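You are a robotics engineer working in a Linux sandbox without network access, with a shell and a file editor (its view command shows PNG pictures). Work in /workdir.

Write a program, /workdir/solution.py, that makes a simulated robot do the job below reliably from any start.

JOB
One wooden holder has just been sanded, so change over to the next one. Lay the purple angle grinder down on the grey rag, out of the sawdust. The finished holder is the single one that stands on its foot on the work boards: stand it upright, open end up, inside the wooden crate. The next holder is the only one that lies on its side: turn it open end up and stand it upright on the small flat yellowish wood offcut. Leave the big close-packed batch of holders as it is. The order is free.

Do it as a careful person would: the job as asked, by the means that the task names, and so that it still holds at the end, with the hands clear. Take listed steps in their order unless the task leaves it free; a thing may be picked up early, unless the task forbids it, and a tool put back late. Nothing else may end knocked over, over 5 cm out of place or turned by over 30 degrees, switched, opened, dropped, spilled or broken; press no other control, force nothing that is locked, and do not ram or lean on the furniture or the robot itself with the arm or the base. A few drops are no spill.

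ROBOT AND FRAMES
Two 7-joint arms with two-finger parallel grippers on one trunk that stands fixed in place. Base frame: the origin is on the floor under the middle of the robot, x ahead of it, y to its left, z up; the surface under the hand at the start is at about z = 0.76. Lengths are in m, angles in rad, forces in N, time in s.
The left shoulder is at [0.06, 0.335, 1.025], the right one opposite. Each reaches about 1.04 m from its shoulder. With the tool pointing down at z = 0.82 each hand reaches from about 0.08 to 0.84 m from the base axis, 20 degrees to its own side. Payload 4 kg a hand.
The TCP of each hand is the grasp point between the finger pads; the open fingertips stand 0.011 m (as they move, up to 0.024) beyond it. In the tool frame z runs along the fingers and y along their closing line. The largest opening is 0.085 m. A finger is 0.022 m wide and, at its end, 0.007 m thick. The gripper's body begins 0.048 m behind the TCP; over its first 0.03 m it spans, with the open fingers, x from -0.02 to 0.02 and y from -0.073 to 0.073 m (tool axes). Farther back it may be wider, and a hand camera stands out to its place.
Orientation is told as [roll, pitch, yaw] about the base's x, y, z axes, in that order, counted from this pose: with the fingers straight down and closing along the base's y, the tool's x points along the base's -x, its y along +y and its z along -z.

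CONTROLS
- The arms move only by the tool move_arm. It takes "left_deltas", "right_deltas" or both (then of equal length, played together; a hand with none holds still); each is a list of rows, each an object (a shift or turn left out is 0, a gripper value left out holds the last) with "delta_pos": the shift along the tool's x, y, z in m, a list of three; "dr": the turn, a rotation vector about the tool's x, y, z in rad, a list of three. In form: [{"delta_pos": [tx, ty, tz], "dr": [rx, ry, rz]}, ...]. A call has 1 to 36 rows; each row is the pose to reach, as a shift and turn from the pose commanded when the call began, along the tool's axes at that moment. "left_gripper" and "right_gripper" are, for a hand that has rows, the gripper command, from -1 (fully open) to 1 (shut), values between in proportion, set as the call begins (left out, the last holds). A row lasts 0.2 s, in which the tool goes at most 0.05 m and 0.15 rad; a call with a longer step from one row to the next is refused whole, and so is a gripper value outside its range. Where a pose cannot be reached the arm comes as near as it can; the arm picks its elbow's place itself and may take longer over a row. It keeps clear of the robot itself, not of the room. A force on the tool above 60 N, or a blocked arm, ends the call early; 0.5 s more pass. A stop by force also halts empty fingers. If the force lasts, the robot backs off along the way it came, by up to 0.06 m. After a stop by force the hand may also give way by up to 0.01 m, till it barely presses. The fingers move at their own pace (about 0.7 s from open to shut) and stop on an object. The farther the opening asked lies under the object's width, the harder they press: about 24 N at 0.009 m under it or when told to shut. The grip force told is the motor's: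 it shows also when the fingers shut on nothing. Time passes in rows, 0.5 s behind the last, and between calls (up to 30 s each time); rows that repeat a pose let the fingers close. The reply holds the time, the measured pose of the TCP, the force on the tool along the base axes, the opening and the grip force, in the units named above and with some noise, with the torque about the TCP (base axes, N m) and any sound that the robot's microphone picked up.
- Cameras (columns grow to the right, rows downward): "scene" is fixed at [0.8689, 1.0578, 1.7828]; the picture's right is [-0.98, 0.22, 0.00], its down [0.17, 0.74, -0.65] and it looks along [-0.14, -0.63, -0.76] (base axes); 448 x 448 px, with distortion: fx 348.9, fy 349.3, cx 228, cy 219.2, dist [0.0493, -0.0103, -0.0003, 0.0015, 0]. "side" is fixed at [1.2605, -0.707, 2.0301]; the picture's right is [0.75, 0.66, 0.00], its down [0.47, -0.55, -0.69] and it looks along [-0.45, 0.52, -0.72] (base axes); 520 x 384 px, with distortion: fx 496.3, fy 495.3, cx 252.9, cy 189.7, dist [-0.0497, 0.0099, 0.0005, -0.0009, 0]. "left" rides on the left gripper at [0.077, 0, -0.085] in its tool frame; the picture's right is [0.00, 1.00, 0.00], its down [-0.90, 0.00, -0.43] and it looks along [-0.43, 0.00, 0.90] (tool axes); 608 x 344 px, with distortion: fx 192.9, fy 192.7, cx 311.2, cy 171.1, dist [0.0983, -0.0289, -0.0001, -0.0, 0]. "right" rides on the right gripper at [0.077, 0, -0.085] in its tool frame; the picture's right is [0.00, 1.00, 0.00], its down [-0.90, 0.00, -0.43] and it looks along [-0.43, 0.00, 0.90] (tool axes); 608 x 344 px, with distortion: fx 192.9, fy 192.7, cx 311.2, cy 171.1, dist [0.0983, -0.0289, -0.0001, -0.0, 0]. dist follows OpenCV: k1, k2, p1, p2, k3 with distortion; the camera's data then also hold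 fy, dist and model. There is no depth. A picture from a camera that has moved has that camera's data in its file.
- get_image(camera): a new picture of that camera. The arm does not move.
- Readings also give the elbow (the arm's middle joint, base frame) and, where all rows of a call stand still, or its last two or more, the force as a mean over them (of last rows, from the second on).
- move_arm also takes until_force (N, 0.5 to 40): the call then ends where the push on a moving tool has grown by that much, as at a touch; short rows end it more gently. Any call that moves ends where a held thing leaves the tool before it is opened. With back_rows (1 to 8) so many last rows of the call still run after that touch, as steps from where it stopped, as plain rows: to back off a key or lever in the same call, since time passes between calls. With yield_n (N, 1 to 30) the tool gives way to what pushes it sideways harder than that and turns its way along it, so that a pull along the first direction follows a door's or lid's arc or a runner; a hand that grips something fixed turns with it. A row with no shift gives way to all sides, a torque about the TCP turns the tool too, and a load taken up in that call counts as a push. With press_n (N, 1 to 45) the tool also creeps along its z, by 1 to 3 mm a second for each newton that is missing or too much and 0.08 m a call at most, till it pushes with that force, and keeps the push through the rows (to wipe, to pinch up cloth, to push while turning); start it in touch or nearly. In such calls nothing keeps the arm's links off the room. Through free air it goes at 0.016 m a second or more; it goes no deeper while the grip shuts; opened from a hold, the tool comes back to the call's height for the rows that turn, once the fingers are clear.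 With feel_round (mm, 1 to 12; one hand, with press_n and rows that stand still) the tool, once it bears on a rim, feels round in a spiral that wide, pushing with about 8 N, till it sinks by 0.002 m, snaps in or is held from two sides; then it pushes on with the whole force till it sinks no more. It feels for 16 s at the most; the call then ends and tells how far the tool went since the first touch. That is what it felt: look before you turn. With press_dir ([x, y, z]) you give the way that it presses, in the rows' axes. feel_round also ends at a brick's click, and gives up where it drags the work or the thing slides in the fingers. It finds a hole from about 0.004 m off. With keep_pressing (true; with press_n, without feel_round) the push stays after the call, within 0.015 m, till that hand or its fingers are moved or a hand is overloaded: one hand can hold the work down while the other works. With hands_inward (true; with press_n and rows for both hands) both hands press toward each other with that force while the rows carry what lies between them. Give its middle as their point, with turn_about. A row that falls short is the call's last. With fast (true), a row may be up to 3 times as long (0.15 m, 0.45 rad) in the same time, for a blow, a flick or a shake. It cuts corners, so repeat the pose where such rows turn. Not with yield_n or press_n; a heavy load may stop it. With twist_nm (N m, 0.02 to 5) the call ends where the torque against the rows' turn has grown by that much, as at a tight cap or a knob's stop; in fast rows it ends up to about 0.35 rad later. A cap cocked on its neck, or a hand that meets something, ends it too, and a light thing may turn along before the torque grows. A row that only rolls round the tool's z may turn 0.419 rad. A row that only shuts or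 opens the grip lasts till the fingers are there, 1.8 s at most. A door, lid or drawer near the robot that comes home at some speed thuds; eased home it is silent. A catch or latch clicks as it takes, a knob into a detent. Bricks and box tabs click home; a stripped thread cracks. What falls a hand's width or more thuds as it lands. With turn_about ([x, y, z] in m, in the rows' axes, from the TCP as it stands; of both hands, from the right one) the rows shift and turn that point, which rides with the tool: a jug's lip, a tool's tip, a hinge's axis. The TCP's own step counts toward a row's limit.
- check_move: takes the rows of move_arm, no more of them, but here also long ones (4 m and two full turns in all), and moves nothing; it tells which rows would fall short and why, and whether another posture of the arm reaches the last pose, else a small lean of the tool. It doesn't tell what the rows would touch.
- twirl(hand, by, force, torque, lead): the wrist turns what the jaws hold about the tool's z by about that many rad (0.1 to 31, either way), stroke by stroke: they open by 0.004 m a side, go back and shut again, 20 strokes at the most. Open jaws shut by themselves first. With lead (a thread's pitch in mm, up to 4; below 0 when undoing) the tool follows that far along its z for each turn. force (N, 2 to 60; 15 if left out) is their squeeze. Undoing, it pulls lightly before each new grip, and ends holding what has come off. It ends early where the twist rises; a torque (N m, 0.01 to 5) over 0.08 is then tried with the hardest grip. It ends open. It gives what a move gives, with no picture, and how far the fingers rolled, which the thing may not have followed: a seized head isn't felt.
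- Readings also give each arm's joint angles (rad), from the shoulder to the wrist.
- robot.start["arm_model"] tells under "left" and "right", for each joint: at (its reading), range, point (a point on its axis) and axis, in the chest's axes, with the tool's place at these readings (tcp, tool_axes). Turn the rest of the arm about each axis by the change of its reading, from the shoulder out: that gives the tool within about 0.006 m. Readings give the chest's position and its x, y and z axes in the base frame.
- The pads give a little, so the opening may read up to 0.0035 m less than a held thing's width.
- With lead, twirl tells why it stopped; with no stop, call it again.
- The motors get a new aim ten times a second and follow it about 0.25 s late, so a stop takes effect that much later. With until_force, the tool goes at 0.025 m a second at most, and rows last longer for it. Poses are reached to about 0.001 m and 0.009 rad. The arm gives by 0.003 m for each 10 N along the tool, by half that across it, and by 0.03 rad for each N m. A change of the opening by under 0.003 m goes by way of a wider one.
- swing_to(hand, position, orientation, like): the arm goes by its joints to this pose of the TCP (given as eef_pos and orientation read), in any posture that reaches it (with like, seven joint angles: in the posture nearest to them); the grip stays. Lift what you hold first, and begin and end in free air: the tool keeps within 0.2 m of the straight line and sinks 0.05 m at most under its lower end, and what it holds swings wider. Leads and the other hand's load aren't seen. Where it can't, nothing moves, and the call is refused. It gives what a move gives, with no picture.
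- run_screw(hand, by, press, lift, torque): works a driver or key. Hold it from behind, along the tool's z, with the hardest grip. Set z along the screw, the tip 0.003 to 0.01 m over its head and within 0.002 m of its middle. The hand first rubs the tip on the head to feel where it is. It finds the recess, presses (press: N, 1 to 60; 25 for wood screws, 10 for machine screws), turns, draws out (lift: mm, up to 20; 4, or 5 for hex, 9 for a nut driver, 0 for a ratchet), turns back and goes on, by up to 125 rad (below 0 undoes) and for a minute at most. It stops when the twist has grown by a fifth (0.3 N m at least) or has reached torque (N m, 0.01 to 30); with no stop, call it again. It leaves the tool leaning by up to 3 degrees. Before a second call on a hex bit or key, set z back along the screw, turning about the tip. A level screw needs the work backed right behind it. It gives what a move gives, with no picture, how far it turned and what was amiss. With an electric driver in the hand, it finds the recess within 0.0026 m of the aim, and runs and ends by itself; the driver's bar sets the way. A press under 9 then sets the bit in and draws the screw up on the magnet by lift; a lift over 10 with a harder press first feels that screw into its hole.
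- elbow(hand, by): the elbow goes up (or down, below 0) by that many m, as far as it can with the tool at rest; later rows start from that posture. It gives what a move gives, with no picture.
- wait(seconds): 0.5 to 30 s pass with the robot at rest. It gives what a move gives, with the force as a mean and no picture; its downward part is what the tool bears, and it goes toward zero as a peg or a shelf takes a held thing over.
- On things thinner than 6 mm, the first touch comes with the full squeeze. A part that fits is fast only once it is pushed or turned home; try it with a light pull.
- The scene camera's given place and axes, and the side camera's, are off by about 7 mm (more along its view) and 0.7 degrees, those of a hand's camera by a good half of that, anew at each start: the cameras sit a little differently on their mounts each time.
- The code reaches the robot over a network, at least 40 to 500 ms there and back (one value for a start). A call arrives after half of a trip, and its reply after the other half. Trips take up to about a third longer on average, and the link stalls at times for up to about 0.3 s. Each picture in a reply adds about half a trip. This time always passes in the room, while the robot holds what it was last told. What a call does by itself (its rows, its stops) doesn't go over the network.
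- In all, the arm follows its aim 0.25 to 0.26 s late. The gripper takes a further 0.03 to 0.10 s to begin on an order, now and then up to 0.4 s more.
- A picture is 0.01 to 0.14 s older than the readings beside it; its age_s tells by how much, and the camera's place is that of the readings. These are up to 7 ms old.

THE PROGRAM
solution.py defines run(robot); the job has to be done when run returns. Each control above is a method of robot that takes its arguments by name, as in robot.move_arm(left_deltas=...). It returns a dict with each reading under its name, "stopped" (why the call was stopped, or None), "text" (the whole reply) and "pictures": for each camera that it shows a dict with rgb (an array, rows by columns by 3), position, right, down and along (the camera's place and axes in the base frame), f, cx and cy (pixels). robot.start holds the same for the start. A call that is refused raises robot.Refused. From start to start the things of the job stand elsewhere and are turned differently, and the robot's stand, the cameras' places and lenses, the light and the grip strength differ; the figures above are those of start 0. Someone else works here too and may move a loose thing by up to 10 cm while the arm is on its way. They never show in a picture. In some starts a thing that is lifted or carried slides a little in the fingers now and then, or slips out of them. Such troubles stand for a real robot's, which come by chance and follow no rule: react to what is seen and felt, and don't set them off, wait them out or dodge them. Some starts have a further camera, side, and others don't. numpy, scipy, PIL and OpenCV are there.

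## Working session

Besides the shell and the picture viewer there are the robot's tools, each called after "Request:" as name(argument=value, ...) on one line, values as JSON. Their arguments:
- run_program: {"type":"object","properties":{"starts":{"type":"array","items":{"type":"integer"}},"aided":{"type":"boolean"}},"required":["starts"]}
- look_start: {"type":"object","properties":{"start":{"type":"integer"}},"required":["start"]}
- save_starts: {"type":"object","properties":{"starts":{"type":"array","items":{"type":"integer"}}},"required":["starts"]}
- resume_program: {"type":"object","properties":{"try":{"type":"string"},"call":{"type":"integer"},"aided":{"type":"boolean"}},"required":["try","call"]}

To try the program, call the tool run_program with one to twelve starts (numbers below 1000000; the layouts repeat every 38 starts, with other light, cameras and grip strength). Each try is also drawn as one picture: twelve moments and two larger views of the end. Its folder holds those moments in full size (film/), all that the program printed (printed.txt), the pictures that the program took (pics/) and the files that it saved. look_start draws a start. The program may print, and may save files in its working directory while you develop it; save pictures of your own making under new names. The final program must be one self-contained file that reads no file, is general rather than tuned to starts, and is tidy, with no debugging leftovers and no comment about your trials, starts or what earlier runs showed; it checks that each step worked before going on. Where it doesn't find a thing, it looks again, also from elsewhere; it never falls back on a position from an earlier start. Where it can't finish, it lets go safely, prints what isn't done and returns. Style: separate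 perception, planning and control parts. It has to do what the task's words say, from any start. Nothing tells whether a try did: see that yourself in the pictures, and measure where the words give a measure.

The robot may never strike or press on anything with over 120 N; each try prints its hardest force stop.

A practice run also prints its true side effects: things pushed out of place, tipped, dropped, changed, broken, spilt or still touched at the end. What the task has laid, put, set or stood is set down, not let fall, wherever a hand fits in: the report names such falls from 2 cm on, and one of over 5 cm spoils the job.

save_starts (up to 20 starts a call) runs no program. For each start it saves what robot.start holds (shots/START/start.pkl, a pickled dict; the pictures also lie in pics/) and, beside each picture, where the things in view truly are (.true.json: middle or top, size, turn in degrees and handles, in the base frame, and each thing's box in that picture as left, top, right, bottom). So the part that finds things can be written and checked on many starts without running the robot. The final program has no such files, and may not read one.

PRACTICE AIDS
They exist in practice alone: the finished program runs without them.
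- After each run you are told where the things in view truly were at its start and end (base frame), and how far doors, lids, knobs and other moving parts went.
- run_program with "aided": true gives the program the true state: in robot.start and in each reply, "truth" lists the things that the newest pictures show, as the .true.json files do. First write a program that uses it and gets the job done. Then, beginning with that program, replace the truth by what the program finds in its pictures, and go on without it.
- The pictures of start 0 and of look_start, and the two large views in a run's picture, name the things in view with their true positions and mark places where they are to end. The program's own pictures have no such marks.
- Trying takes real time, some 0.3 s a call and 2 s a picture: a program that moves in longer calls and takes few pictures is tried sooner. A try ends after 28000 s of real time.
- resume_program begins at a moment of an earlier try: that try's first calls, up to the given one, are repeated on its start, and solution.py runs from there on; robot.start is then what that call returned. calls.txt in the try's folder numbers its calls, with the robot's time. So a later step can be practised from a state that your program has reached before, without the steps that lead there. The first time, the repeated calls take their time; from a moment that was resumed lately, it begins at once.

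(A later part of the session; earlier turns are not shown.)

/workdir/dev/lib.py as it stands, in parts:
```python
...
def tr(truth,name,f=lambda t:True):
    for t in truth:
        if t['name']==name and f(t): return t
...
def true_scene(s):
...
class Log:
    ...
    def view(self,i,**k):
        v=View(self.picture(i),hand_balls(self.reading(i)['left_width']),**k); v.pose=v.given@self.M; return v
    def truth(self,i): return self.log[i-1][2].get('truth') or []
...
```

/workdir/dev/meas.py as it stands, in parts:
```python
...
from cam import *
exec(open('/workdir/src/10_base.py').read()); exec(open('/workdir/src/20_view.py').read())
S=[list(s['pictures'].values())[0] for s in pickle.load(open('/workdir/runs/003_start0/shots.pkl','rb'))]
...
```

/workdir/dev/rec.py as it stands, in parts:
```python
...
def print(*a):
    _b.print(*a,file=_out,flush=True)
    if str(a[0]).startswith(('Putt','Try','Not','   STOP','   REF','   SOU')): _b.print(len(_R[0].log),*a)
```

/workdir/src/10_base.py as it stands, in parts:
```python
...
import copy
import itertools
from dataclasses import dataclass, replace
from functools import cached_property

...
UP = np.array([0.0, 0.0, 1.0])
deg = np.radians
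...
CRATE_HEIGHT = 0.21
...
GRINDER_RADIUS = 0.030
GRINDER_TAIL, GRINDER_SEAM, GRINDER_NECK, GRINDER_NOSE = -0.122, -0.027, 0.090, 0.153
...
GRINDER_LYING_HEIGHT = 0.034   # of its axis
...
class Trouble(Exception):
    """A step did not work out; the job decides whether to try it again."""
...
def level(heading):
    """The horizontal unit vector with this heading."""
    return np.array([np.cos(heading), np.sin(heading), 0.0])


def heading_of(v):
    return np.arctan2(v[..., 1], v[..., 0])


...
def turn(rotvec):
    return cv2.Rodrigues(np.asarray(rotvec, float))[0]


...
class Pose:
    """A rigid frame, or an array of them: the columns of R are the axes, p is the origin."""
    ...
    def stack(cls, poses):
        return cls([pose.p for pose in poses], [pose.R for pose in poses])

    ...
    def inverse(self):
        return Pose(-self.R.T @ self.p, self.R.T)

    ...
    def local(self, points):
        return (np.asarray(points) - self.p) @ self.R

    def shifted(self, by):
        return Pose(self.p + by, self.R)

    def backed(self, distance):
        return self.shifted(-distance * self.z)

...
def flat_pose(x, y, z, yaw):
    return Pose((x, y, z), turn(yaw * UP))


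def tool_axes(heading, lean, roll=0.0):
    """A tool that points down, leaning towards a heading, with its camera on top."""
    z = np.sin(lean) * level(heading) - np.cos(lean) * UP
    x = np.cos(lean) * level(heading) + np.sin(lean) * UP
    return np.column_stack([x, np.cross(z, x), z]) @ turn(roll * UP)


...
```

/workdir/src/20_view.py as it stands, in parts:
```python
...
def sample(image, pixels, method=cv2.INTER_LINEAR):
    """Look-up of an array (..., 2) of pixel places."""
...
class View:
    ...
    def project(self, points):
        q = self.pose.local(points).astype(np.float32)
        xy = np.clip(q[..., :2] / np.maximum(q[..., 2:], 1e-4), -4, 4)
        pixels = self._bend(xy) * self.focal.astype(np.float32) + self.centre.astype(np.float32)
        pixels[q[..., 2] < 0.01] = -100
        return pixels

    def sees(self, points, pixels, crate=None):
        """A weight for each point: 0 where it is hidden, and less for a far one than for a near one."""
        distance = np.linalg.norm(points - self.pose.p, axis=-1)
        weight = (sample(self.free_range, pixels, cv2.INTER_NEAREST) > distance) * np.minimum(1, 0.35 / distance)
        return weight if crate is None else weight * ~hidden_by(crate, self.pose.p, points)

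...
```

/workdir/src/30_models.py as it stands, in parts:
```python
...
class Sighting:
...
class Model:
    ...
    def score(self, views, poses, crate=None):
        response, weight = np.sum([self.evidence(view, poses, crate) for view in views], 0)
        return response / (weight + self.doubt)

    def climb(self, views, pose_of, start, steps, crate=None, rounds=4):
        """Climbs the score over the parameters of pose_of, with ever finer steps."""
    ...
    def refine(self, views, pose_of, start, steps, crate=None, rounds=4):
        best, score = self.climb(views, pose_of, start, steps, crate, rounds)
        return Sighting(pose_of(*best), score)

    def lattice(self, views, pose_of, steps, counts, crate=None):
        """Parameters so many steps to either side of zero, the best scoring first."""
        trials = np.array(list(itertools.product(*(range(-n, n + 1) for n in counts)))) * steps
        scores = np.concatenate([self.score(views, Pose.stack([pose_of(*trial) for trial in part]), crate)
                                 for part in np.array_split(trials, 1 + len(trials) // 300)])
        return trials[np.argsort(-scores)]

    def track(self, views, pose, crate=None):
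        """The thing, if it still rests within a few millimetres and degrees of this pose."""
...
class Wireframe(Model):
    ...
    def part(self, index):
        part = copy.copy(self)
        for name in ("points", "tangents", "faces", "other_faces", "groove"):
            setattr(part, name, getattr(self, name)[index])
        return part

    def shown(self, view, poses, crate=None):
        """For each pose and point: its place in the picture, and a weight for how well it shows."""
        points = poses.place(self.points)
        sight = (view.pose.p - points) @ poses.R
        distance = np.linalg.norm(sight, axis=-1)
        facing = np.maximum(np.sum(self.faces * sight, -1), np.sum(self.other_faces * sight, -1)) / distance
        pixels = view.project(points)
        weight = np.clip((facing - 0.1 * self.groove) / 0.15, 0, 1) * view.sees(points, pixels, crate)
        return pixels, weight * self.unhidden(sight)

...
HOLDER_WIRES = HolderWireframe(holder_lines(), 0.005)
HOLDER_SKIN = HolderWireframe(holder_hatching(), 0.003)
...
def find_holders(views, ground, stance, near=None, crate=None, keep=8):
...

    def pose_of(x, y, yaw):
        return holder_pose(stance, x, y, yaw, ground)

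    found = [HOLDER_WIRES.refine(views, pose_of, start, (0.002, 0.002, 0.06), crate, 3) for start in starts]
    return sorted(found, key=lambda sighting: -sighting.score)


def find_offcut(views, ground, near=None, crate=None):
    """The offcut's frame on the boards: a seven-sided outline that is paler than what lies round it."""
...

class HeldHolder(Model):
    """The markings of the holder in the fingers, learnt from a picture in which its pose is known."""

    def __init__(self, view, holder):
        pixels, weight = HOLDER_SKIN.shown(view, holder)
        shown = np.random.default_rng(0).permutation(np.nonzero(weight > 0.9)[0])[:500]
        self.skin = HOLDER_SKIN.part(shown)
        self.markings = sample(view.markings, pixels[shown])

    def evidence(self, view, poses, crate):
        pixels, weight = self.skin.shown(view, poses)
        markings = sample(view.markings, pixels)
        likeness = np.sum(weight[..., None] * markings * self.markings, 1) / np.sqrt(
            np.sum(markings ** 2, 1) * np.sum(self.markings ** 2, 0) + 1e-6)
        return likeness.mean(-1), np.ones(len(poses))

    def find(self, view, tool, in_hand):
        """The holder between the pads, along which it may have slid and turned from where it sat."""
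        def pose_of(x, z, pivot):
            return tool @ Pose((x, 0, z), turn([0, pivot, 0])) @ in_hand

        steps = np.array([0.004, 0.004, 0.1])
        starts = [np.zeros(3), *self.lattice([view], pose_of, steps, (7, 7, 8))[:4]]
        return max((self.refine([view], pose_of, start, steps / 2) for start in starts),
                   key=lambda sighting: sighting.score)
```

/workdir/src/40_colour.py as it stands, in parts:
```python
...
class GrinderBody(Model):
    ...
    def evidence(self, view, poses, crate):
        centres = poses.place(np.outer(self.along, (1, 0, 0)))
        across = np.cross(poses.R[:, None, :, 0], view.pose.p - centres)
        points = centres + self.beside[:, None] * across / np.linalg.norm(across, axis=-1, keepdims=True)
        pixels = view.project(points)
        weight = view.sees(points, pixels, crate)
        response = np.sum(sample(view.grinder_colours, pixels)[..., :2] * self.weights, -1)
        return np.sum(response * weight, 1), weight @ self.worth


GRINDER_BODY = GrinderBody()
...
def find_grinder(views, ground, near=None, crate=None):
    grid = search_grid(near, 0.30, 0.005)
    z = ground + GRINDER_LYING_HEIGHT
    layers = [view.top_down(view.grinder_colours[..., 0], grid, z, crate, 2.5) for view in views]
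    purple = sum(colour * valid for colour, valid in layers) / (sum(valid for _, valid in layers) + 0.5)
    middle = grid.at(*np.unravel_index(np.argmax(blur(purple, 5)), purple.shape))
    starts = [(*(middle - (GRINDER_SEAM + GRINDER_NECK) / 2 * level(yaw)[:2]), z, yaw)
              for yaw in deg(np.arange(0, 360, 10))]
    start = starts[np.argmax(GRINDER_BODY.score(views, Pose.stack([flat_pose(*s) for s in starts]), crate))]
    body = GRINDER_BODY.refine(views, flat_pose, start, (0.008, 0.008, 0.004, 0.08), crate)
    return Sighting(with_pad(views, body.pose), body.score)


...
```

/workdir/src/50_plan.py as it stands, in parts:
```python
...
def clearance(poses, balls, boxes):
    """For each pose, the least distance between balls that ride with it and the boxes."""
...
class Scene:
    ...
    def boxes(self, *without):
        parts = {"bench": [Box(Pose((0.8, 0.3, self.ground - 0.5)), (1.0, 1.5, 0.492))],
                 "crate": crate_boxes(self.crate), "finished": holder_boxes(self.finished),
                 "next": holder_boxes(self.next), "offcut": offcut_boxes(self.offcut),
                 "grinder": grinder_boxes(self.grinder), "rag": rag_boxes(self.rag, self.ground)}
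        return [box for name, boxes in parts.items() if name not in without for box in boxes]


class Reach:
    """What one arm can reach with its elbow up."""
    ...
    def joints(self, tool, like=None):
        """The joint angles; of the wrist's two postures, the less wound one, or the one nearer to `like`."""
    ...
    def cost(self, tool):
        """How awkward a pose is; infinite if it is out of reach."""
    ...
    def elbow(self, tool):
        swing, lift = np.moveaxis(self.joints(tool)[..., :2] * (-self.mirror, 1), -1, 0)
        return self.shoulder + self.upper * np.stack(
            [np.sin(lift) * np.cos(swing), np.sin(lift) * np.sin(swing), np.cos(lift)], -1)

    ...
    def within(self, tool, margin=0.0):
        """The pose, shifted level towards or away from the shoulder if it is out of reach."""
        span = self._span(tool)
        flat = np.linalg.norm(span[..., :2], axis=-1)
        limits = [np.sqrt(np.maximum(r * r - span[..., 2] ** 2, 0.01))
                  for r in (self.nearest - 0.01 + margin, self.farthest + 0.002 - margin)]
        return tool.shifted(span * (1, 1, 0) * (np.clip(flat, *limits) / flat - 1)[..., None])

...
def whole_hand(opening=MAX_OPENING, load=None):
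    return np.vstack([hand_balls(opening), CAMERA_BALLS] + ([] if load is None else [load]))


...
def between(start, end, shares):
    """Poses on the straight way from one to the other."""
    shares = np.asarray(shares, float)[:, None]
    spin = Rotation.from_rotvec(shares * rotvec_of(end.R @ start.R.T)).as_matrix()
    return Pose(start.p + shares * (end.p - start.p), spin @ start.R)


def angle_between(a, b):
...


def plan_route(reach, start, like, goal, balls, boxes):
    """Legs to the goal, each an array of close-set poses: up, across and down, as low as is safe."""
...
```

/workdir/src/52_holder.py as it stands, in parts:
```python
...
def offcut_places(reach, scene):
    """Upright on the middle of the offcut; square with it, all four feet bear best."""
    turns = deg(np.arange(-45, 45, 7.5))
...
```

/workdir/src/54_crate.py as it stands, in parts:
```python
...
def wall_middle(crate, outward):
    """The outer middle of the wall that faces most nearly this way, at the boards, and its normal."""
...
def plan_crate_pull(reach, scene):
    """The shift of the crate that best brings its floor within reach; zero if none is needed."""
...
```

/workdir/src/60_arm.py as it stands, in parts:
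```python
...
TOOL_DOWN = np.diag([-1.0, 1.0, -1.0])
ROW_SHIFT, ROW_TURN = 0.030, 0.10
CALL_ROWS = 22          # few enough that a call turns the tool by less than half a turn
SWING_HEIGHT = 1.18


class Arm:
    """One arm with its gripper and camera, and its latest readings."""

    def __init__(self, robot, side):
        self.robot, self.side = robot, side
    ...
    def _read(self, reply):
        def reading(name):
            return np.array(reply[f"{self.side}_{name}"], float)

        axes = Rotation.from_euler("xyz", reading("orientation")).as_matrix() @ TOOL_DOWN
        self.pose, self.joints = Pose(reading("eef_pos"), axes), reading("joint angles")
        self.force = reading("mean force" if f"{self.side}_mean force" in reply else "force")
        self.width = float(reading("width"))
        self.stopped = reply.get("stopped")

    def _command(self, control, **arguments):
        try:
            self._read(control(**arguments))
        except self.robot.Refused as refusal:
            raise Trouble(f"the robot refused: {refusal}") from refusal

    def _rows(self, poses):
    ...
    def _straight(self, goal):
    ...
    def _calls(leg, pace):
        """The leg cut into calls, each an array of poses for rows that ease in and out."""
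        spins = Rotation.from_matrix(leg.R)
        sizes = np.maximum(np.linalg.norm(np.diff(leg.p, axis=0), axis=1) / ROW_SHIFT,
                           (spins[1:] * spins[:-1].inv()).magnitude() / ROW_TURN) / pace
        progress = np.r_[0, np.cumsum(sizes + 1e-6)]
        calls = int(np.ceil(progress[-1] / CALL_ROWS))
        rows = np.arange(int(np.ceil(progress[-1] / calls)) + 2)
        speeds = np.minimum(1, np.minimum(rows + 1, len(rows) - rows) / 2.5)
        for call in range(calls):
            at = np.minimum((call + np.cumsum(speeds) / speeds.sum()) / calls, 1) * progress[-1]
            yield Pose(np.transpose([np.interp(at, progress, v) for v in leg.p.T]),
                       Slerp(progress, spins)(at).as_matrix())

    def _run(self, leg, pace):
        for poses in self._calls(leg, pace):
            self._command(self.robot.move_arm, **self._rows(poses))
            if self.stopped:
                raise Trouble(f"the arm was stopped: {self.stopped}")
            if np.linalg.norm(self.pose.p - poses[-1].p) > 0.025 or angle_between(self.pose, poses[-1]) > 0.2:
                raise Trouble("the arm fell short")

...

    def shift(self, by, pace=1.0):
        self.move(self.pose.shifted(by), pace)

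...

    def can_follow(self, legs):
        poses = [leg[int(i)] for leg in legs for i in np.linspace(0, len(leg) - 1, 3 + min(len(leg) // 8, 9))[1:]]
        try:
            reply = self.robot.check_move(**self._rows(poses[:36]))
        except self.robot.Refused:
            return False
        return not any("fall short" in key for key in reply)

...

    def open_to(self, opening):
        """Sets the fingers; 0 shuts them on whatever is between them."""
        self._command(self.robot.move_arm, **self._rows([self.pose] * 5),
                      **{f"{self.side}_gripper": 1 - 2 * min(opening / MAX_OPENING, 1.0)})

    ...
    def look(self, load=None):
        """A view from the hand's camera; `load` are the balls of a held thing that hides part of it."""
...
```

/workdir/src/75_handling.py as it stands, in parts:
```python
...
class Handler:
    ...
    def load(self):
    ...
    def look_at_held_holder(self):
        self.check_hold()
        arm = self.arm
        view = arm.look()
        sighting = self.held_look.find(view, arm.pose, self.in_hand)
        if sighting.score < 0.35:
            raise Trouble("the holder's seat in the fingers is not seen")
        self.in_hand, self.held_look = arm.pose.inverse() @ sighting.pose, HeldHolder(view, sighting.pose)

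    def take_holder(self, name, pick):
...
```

View /workdir/pics/sheet.png

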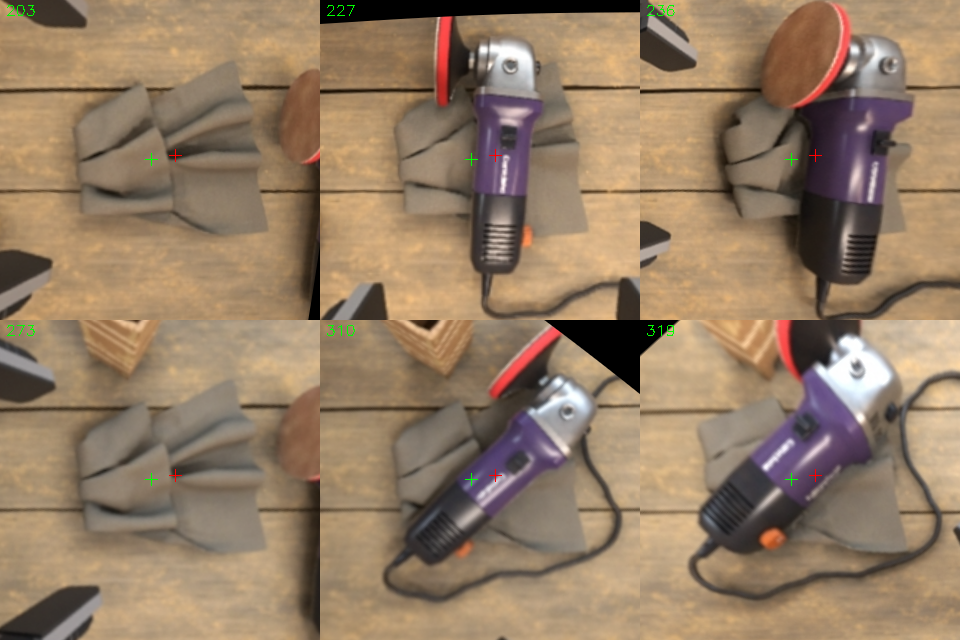

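```bash
cd /workdir && python3 - <<'E'
# ---- arm
f='src/60_arm.py'; s=open(f).read()
s=s.replace('''ROW_SHIFT, ROW_TURN = 0.030, 0.10
CALL_ROWS = 22          # few enough that a call turns the tool by less than half a turn
SWING_HEIGHT = 1.18
''','''ROW_SHIFT, ROW_TURN = 0.030, 0.10
CALL_ROWS = 30
CALL_SIZE = 13          # in full-sized rows: the elbow sags as the tool moves, and is raised between calls
SWING_HEIGHT = 1.18


class Shortfall(Trouble):
    """The arm cannot follow a way in its present posture."""
''')
s=s.replace('''        self.pose, self.joints = Pose(reading("eef_pos"), axes), reading("joint angles")
''','''        self.pose, self.joints, self.elbow = Pose(reading("eef_pos"), axes), reading("joint angles"), reading("elbow")
''')
s=s.replace('''            raise Trouble(f"the robot refused: {refusal}") from refusal
''','''            raise Shortfall(f"the robot refused: {refusal}") from refusal
''')
s=s.replace("calls = int(np.ceil(progress[-1] / CALL_ROWS))","calls = int(np.ceil(progress[-1] / min(CALL_ROWS, CALL_SIZE / pace)))")
a=s.index('    def _run(self'); b=s.index('    def shift(self')
s=s[:a]+'''    def _check_stop(self):
        if self.stopped:
            raise Trouble(f"the arm was stopped: {self.stopped}")

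    def _run(self, poses):
        self._command(self.robot.move_arm, **self._rows(poses))
        self._check_stop()
        if np.linalg.norm(self.pose.p - poses[-1].p) > 0.025 or angle_between(self.pose, poses[-1]) > 0.2:
            raise Shortfall("the arm fell short")

    def move(self, goal, pace=1.0):
        for poses in self._calls(self._straight(goal), pace):
            self._run(poses)

'''+s[b:]
a=s.index('    def can_follow'); b=s.index('    def open_to')
s=s[:a]+'''    def _check_way(self, poses):
        try:
            reply = self.robot.check_move(**self._rows(poses))
        except self.robot.Refused as refusal:
            raise Shortfall(f"the robot refused: {refusal}") from refusal
        if any("fall short" in key for key in reply):
            raise Shortfall("the arm would fall short")

    def _raise_elbow(self):
        if np.linalg.norm(self.elbow - self.reach.elbow(self.pose)) > 0.06:
            try:
                self._command(self.robot.elbow, hand=self.side, by=0.3)
            except Shortfall:
                return
            self._check_stop()

    def _follow(self, legs, pace):
        for leg in legs:
            if np.linalg.norm(leg.p - self.pose.p, axis=1).max() > 0.002 or angle_between(leg[-1], self.pose) > 0.015:
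                for poses in self._calls(leg, pace):
                    self._check_way(poses)
                    self._run(poses)
                    self._raise_elbow()

    def high(self, pose):
        return self.reach.within(pose.shifted(max(SWING_HEIGHT - pose.p[2], 0) * UP), 0.03)

    def swing(self, goal):
        """Goes by its joints into the posture with the elbow up. Both ends must be high above the bench."""
        self._command(self.robot.swing_to, hand=self.side, position=goal.p.tolist(),
                      orientation=Rotation.from_matrix(goal.R @ TOOL_DOWN).as_euler("xyz").tolist(),
                      like=self.reach.joints(goal).tolist())
        self._check_stop()

    def _unwind(self, goal, balls, boxes, pace):
        """Rises, and swings into a fresh posture above the goal; by way of home if it has to."""
        ways = [[self._straight(clear), self.reach.within(between(clear, self.high(clear), np.linspace(0, 1, 20)))]
                for clear in (self.pose, self.pose.backed(0.06))]
        self._follow(max(ways, key=lambda legs: min(0.02, *(clearance(leg, balls, boxes).min() for leg in legs))), pace)
        try:
            self.swing(self.high(goal))
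        except Shortfall:
            with suppress(Shortfall):
                self._follow([self._straight(Pose(self.home.p, self.pose.R))], pace)
            self.swing(self.home)

    def travel(self, goal, balls, boxes, then=None, pace=1.0):
        """Goes to the goal clear of the boxes, in a posture from which the pose `then` can be reached."""
        for attempt in range(3):
            with suppress(Shortfall):
                if attempt:
                    self._unwind(goal, balls, boxes, pace)
                self._follow(plan_route(self.reach, self.pose, self.joints, goal, balls, boxes), pace)
                if then is not None:
                    self._check_way(between(goal, then, (0.5, 1)))
                return
        raise Trouble("the arm cannot get there")

'''+s[b:]
open(f,'w').write(s)
f='src/10_base.py'; s=open(f).read()
s=s.replace("import itertools\n","import itertools\nfrom contextlib import suppress\n")
open(f,'w').write(s)

# ---- held holder
f='src/30_models.py'; s=open(f).read()
s=s[:s.index('class HeldHolder')]+'''class HeldHolder(Model):
    """The holder in the fingers: its lines, and its markings as learnt from a picture in which its pose is known."""

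    def __init__(self, view, holder):
        pixels, weight = HOLDER_SKIN.shown(view, holder)
        shown = np.random.default_rng(0).permutation(np.nonzero(weight > 0.9)[0])[:400]
        self.skin = HOLDER_SKIN.part(shown)
        self.markings = sample(view.markings, pixels[shown])

    def evidence(self, view, poses, crate):
        pixels, weight = self.skin.shown(view, poses)
        markings = sample(view.markings, pixels)
        likeness = np.sum(weight[..., None] * markings * self.markings, 1) / np.sqrt(
            np.sum(markings ** 2, 1) * np.sum(self.markings ** 2, 0) + 1e-6)
        lines = HOLDER_WIRES.score([view], poses) + HOLDER_WIRES.score([view.coarse], poses)
        return likeness.mean(-1) + lines, np.full(len(poses), 3.0)

    def find(self, view, tool, in_hand):
        """The holder between the pads, along which it may have slid and turned from where it sat."""
        def pose_of(x, z, pivot):
            return tool @ Pose((x, 0, z), turn([0, pivot, 0])) @ in_hand

        steps = np.array([0.004, 0.004, 0.1])
        found = [self.refine([view], pose_of, np.zeros(3), steps / 2)]
        if found[0].score < 0.48:
            found += [self.refine([view], pose_of, start, steps / 2)
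                      for start in self.lattice([view], pose_of, steps, (7, 7, 6))[:4]]
        return max(found, key=lambda sighting: sighting.score)
'''
open(f,'w').write(s)
f='src/75_handling.py'; s=open(f).read()
s=s.replace('''        view = arm.look()
        sighting = self.held_look.find(view, arm.pose, self.in_hand)
        if sighting.score < 0.35:
            raise Trouble("the holder's seat in the fingers is not seen")
        self.in_hand, self.held_look = arm.pose.inverse() @ sighting.pose, HeldHolder(view, sighting.pose)
''','''        sighting = self.held_look.find(arm.look(), arm.pose, self.in_hand)
        if sighting.score < 0.22:
            raise Trouble("the holder's seat in the fingers is not seen")
        self.in_hand = arm.pose.inverse() @ sighting.pose
''')
open(f,'w').write(s)

# ---- grinder body on its surface
f='src/40_colour.py'; s=open(f).read()
old=s[s.index("        across = np.cross(poses.R[:, None, :, 0], view.pose.p - centres)"):s.index("        pixels = view.project(points)\n        weight = view.sees(points, pixels, crate)\n        response = np.sum(sample(view.grinder_colours")]
new='''        axis = poses.R[:, None, :, 0]
        across = np.cross(axis, view.pose.p - centres)
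        across /= np.linalg.norm(across, axis=-1, keepdims=True)
        bulge = np.sqrt(np.maximum(GRINDER_RADIUS ** 2 - self.beside ** 2, 0))
        points = centres + self.beside[:, None] * across + bulge[:, None] * np.cross(across, axis)
'''
s=s.replace(old,new)
old=s[s.index("    starts = [(*(middle - (GRINDER_SEAM"):s.index("    return Sighting(with_pad")]
new='''
    def pose_of(x, y, yaw):
        return flat_pose(x, y, z, yaw)

    starts = [(*(middle - (GRINDER_SEAM + GRINDER_NECK) / 2 * level(yaw)[:2]), yaw) for yaw in deg(np.arange(0, 360, 10))]
    start = starts[np.argmax(GRINDER_BODY.score(views, Pose.stack([pose_of(*start) for start in starts]), crate))]
    body = GRINDER_BODY.refine(views, pose_of, start, (0.008, 0.008, 0.08), crate)
'''
s=s.replace(old,new)
open(f,'w').write(s)
E
cat > dev/t_gr.py <<'E'
exec(open('/workdir/dev/lib.py').read())
for run,groups in (('011_start0',((182,),(194,197,200),(213,),(227,230,236))),('011_start2',((244,),(260,263,269),(285,),(310,313,319)))):
    L=Log(run)
    for g in (tuple(L.pics[:8]),)+groups:
        V=[L.view(i) for i in g]; t=[tr(L.truth(i),'angle grinder') for i in g]; t=[x for x in t if x][0]
        T=flat_pose(*t['centre'][:2],L.z+GRINDER_LYING_HEIGHT,deg(t['yaw']))
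        if len(g)>1: r=find_grinder(V,L.z,T.p)
        else: r=GRINDER_BODY.track(V,T)
        print(g[-1],len(g),f'{r.score:.2f}',(T.local(r.pose.p)*1000).round(0),f'yaw {np.degrees(r.pose.yaw)-t["yaw"]:.1f} roll {np.degrees(np.arctan2(r.pose.R[2,1],r.pose.R[2,2])):.0f}',
              '' if len(g)>1 else GRINDER_BODY.score(V,Pose.stack([T@Pose((d,0,0)) for d in (-.06,-.04,-.02,-.01,0,.01,.02,.04,.06)])).round(2))
E
python3 dev/t_gr.py
```

```text
28 8 0.70 [-5. -0.  0.] yaw -3.4 roll -10 
182 1 0.66 [-1. -4.  0.] yaw 2.1 roll 0 [0.25 0.3  0.44 0.52 0.55 0.51 0.49 0.35 0.24]
200 3 0.50 [-1. -4.  0.] yaw 2.0 roll 0 
213 1 0.49 [-4. -7.  0.] yaw 1.7 roll 0 [0.21 0.26 0.34 0.37 0.34 0.3  0.26 0.14 0.08]
236 3 0.63 [-3. -2.  0.] yaw 0.7 roll 30 
31 8 0.69 [-5.  2.  0.] yaw -3.4 roll -10 
244 1 0.63 [-4. -3.  0.] yaw 2.1 roll 0 [0.26 0.34 0.44 0.55 0.58 0.59 0.57 0.41 0.32]
269 3 0.53 [ 0. -2.  0.] yaw 4.2 roll 30 
285 1 0.46 [-5. -6.  0.] yaw 1.3 roll 0 [0.19 0.23 0.31 0.34 0.32 0.3  0.26 0.15 0.08]
319 3 0.61 [-2.  0.  0.] yaw 1.8 roll 0 
```

```bash
cd /workdir && cat > dev/t_gr2.py <<'E'
exec(open('/workdir/dev/lib.py').read())
for run,groups in (('011_start0',((194,197,200),(227,230,236))),('011_start2',((260,263,269),(310,313,319)))):
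    L=Log(run)
    for g in (tuple(L.pics[:8]),)+groups:
        V=[L.view(i) for i in g]; t=[tr(L.truth(i),'angle grinder') for i in g]; t=[x for x in t if x][0]
        T=flat_pose(*t['centre'][:2],L.z+GRINDER_LYING_HEIGHT,deg(t['yaw']))
        f=lambda x,y,z,yaw,p: T@Pose((x,y,z),turn([0,0,yaw])@turn([0,-p,0]))
        b,s=GRINDER_BODY.climb(V,f,[0,0,0,0,0.05],[.004,.004,.004,.04,.04])
        print(g[-1],round(s,2),(b[:3]*1000).round(1),np.degrees(b[3:]).round(1), L.z)
E
python3 dev/t_gr2.py
```

```text
28 0.71 [-6.   0.   1.5] [-4.6 -4.9] 0.7836368363579054
200 0.5 [ 1. -4. -2.] [1.4 6.9] 0.7836368363579054
236 0.65 [-2.  -1.5  1. ] [0.  4.6] 0.7836368363579054
31 0.7 [-5.   2.  -0.5] [-4.6 -6.6] 0.784191920514591
269 0.53 [-0.5 -2.5  1.5] [2.9 3.2] 0.784191920514591
319 0.63 [-1.5  0.5 -2.5] [1.7 1.7] 0.784191920514591
```

```bash
cd /workdir && cat > dev/t_wall.py <<'E'
exec(open('/workdir/dev/lib.py').read())
os.chdir('/workdir')
for s in (2,4,9,14):
    S,st=true_scene(s); R=Reach(st,'left')
    try: sh=plan_crate_pull(R,S)
    except Trouble as e:
        S=replace(S,next=offcut_places(R,S).poses[6]); sh=plan_crate_pull(R,S)
    print(s,sh.round(2))
    for inside,S1 in ((True,S),(False,replace(S,crate=S.crate.shifted(sh)))):
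        middle,normal=wall_middle(S1.crate,sh); out=[]
        for lean in deg(np.arange(15,61,5)):
            for off in np.arange(0.02,0.08,0.004):
                tool=Pose(middle+(-off if inside else off)*normal+(CRATE_HEIGHT-0.018)*UP,tool_axes(heading_of(-normal),lean))
                c=clearance(tool,whole_hand(0.0),S1.boxes())
                if c>0.012: out.append(f'l{np.degrees(lean):.0f} o{off*1000:.0f} c{R.cost(tool):.2f}'); break
            else: out.append(f'l{np.degrees(lean):.0f} x{c*1000:.0f}')
        print('  ',inside,' | '.join(out))
E
python3 dev/t_wall.py; cat dev/exp1.py | head -30
```

```text
2 [-0.09  0.04  0.  ]
   True l15 o48 cinf | l20 o52 cinf | l25 o56 cinf | l30 o60 cinf | l35 o64 cinf | l40 o68 cinf | l45 o76 cinf | l50 x8 | l55 x2 | l60 x-4
   False l15 o28 cinf | l20 o32 cinf | l25 o32 cinf | l30 o36 cinf | l35 o36 c0.42 | l40 o36 c0.20 | l45 o36 c0.12 | l50 o36 c0.12 | l55 o40 c0.13 | l60 o40 c0.14
4 [-0.17 -0.05  0.  ]
   True l15 o48 cinf | l20 o52 cinf | l25 o56 cinf | l30 o60 cinf | l35 o64 cinf | l40 o68 cinf | l45 o76 cinf | l50 x8 | l55 x2 | l60 x-4
   False l15 o28 c0.00 | l20 o32 c0.00 | l25 o32 c0.00 | l30 o36 c0.00 | l35 o36 c0.01 | l40 o36 c0.16 | l45 o36 c0.35 | l50 o36 c0.43 | l55 o40 c0.41 | l60 o40 c0.41
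9 [-0.08  0.02  0.  ]
   True l15 o48 cinf | l20 o52 cinf | l25 o56 cinf | l30 o60 cinf | l35 o64 c0.46 | l40 o68 c0.09 | l45 o76 c0.06 | l50 x8 | l55 x2 | l60 x-4
   False l15 o28 c0.05 | l20 o32 c0.05 | l25 o32 c0.06 | l30 o36 c0.07 | l35 o36 c0.08 | l40 o36 c0.10 | l45 o36 c0.12 | l50 o36 c0.14 | l55 o40 c0.29 | l60 o40 c0.59
14 [-0.08 -0.02  0.  ]
   True l15 o48 cinf | l20 o52 cinf | l25 o56 cinf | l30 o60 cinf | l35 o64 c0.49 | l40 o68 c0.05 | l45 o76 c0.02 | l50 x8 | l55 x2 | l60 x-4
   False l15 o28 c0.01 | l20 o32 c0.02 | l25 o32 c0.02 | l30 o36 c0.02 | l35 o36 c0.03 | l40 o36 c0.09 | l45 o36 c0.25 | l50 o36 c0.38 | l55 o40 c0.46 | l60 o40 c0.44
def run(robot):
    np.set_printoptions(precision=3,suppress=True)
    L,Rr=Arm(robot,'left'),Arm(robot,'right'); z=0.782
    for a in (L,Rr): a.move(a._high(a.pose))
    Rr.swing(Pose((0.45,-0.35,1.2),tool_axes(0,deg(35))))
    L.swing(Pose((0.6,0.5,1.2),tool_axes(0,deg(35)))); L.look()
    c=tr(robot.truth,'crate'); c=flat_pose(*c['top'][:2],z,deg(c['yaw']))
    n=max([level(c.yaw+k*np.pi/2) for k in range(4)],key=lambda n:n@(L.reach.shoulder-c.p)); half=np.abs(c.R.T@n)[:2]@CRATE_HALF
    L.open_to(0)
    hook=Pose(c.p+n*(half-0.012-0.022)+UP*(0.21-0.015),tool_axes(heading_of(-n),deg(33)))
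    print(L.reach.cost(hook))
    L.move(hook.backed(0.03).shifted(0.05*UP-0.01*n)); print(L.feel_towards(hook,5),ld(L.pose))
    print(L.feel_towards(hook.shifted(0.045*n),3),ld(L.pose))
    def rep():
        f=L.force; L.look(); print(f,ld(L.pose),tr(robot.truth,'crate'))
    for d in (0.01,0.02,0.03,0.04):
        L.move(L.pose.shifted(d*n),0.2); rep()
    robot.get_image(camera='scene')
    L.move(L.pose.shifted(-0.015*n)); L.move(L.pose.shifted(0.1*UP)); rep()
    c=tr(robot.truth,'crate'); c=flat_pose(*c['top'][:2],z,deg(c['yaw']))
    push=Pose(c.p+n*(half+0.04)+UP*0.125,tool_axes(heading_of(-n),deg(60)))
    L.move(push.shifted(0.15*UP+0.03*n)); L.move(push.shifted(0.03*n)); print(L.feel_towards(push.shifted(-0.04*n),3),ld(L.pose))
    for d in (0.01,0.02,0.03,0.04):
        L.move(L.pose.shifted(-d*n),0.2); rep()
    L.move(L.pose.backed(0.08))
```

```bash
cd /workdir && python3 - <<'E'
import pickle,numpy as np
S=[pickle.load(open(f'shots/{s}/start.pkl','rb')) for s in range(28)]
for k in ('left_eef_pos','right_eef_pos','right_elbow','left_orientation','left_joint angles'):
    a=np.array([s[k] for s in S]); print(k,a.min(0).round(2),a.max(0).round(2))
import sys; sys.path.insert(0,'dev'); import summ
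for s in range(28):
    T=summ.truth(s); f=lambda n,g=lambda t:True:[t for t in T if t['name']==n and g(t)]
    h=f('rough wooden holder',lambda t:t['tilt']<30)[0]; c=f('crate')[0]; o=f('wood offcut')[0]
    print(s,'h',h['centre'][:2],'c',c['top'][:2],c['yaw'],'o',o['centre'][:2],end=' | ' if s%2==0 else '\n')
E
```

```text
left_eef_pos [0.31 0.41 1.03] [0.52 0.64 1.14]
right_eef_pos [ 0.37 -0.49  1.01] [0.52 0.05 1.13]
right_elbow [ 0.1  -0.33  1.38] [ 0.28 -0.19  1.44]
left_orientation [-0. -0.  0.] [0. 0. 0.]
left_joint angles [-1.11 -0.1  -0.57  1.21 -0.44  1.37 -2.8 ] [ 0.57  0.55  1.4   1.65 -0.04  1.63 -2.3 ]
0 h [1.019, 0.22] c [0.883, 0.653] 83.0 o [0.509, 0.427] | 1 h [0.98, 0.189] c [0.972, 0.514] 173.0 o [0.453, 0.491]
2 h [0.764, 0.227] c [0.97, 0.626] -115.0 o [0.403, 0.776] | 3 h [0.868, 0.124] c [0.812, 0.523] -163.0 o [0.502, 0.76]
4 h [0.859, 0.193] c [1.042, 0.579] 105.0 o [0.45, 0.657] | 5 h [0.897, 0.29] c [0.664, 0.545] 176.0 o [0.375, 0.643]
6 h [0.9, 0.118] c [0.944, 0.486] -126.0 o [0.466, 0.545] | 7 h [0.942, 0.142] c [0.95, 0.538] -31.0 o [0.365, 0.488]
8 h [0.853, 0.134] c [0.909, 0.545] 14.0 o [0.568, 0.424] | 9 h [0.846, 0.156] c [0.987, 0.458] 76.0 o [0.476, 0.426]
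10 h [0.901, 0.179] c [0.738, 0.538] 9.0 o [0.391, 0.444] | 11 h [0.854, 0.098] c [0.923, 0.375] -179.0 o [0.336, 0.435]
12 h [0.843, 0.147] c [0.939, 0.467] -84.0 o [0.431, 0.352] | 13 h [0.759, 0.107] c [0.96, 0.525] -6.0 o [0.441, 0.706]
14 h [0.807, 0.223] c [0.966, 0.647] -77.0 o [0.61, 0.607] | 15 h [0.877, 0.132] c [0.925, 0.457] 102.0 o [0.361, 0.374]
16 h [1.015, 0.184] c [0.995, 0.624] 87.0 o [0.494, 0.479] | 17 h [1.011, 0.115] c [0.983, 0.581] -105.0 o [0.414, 0.643]
18 h [0.991, 0.132] c [1.004, 0.487] -81.0 o [0.415, 0.517] | 19 h [0.984, 0.149] c [0.954, 0.496] 50.0 o [0.588, 0.669]
20 h [0.901, 0.11] c [0.933, 0.705] 4.0 o [0.552, 0.607] | 21 h [1.052, 0.161] c [0.98, 0.548] -6.0 o [0.369, 0.655]
22 h [0.928, 0.226] c [0.911, 0.599] -92.0 o [0.428, 0.756] | 23 h [1.031, 0.145] c [0.951, 0.629] 77.0 o [0.443, 0.593]
24 h [0.951, 0.223] c [0.972, 0.604] -163.0 o [0.572, 0.592] | 25 h [1.06, 0.198] c [0.905, 0.527] 0.0 o [0.492, 0.569]
26 h [0.761, 0.143] c [0.945, 0.545] -56.0 o [0.376, 0.683] | 27 h [0.755, 0.096] c [0.981, 0.437] -122.0 o [0.46, 0.553]
```

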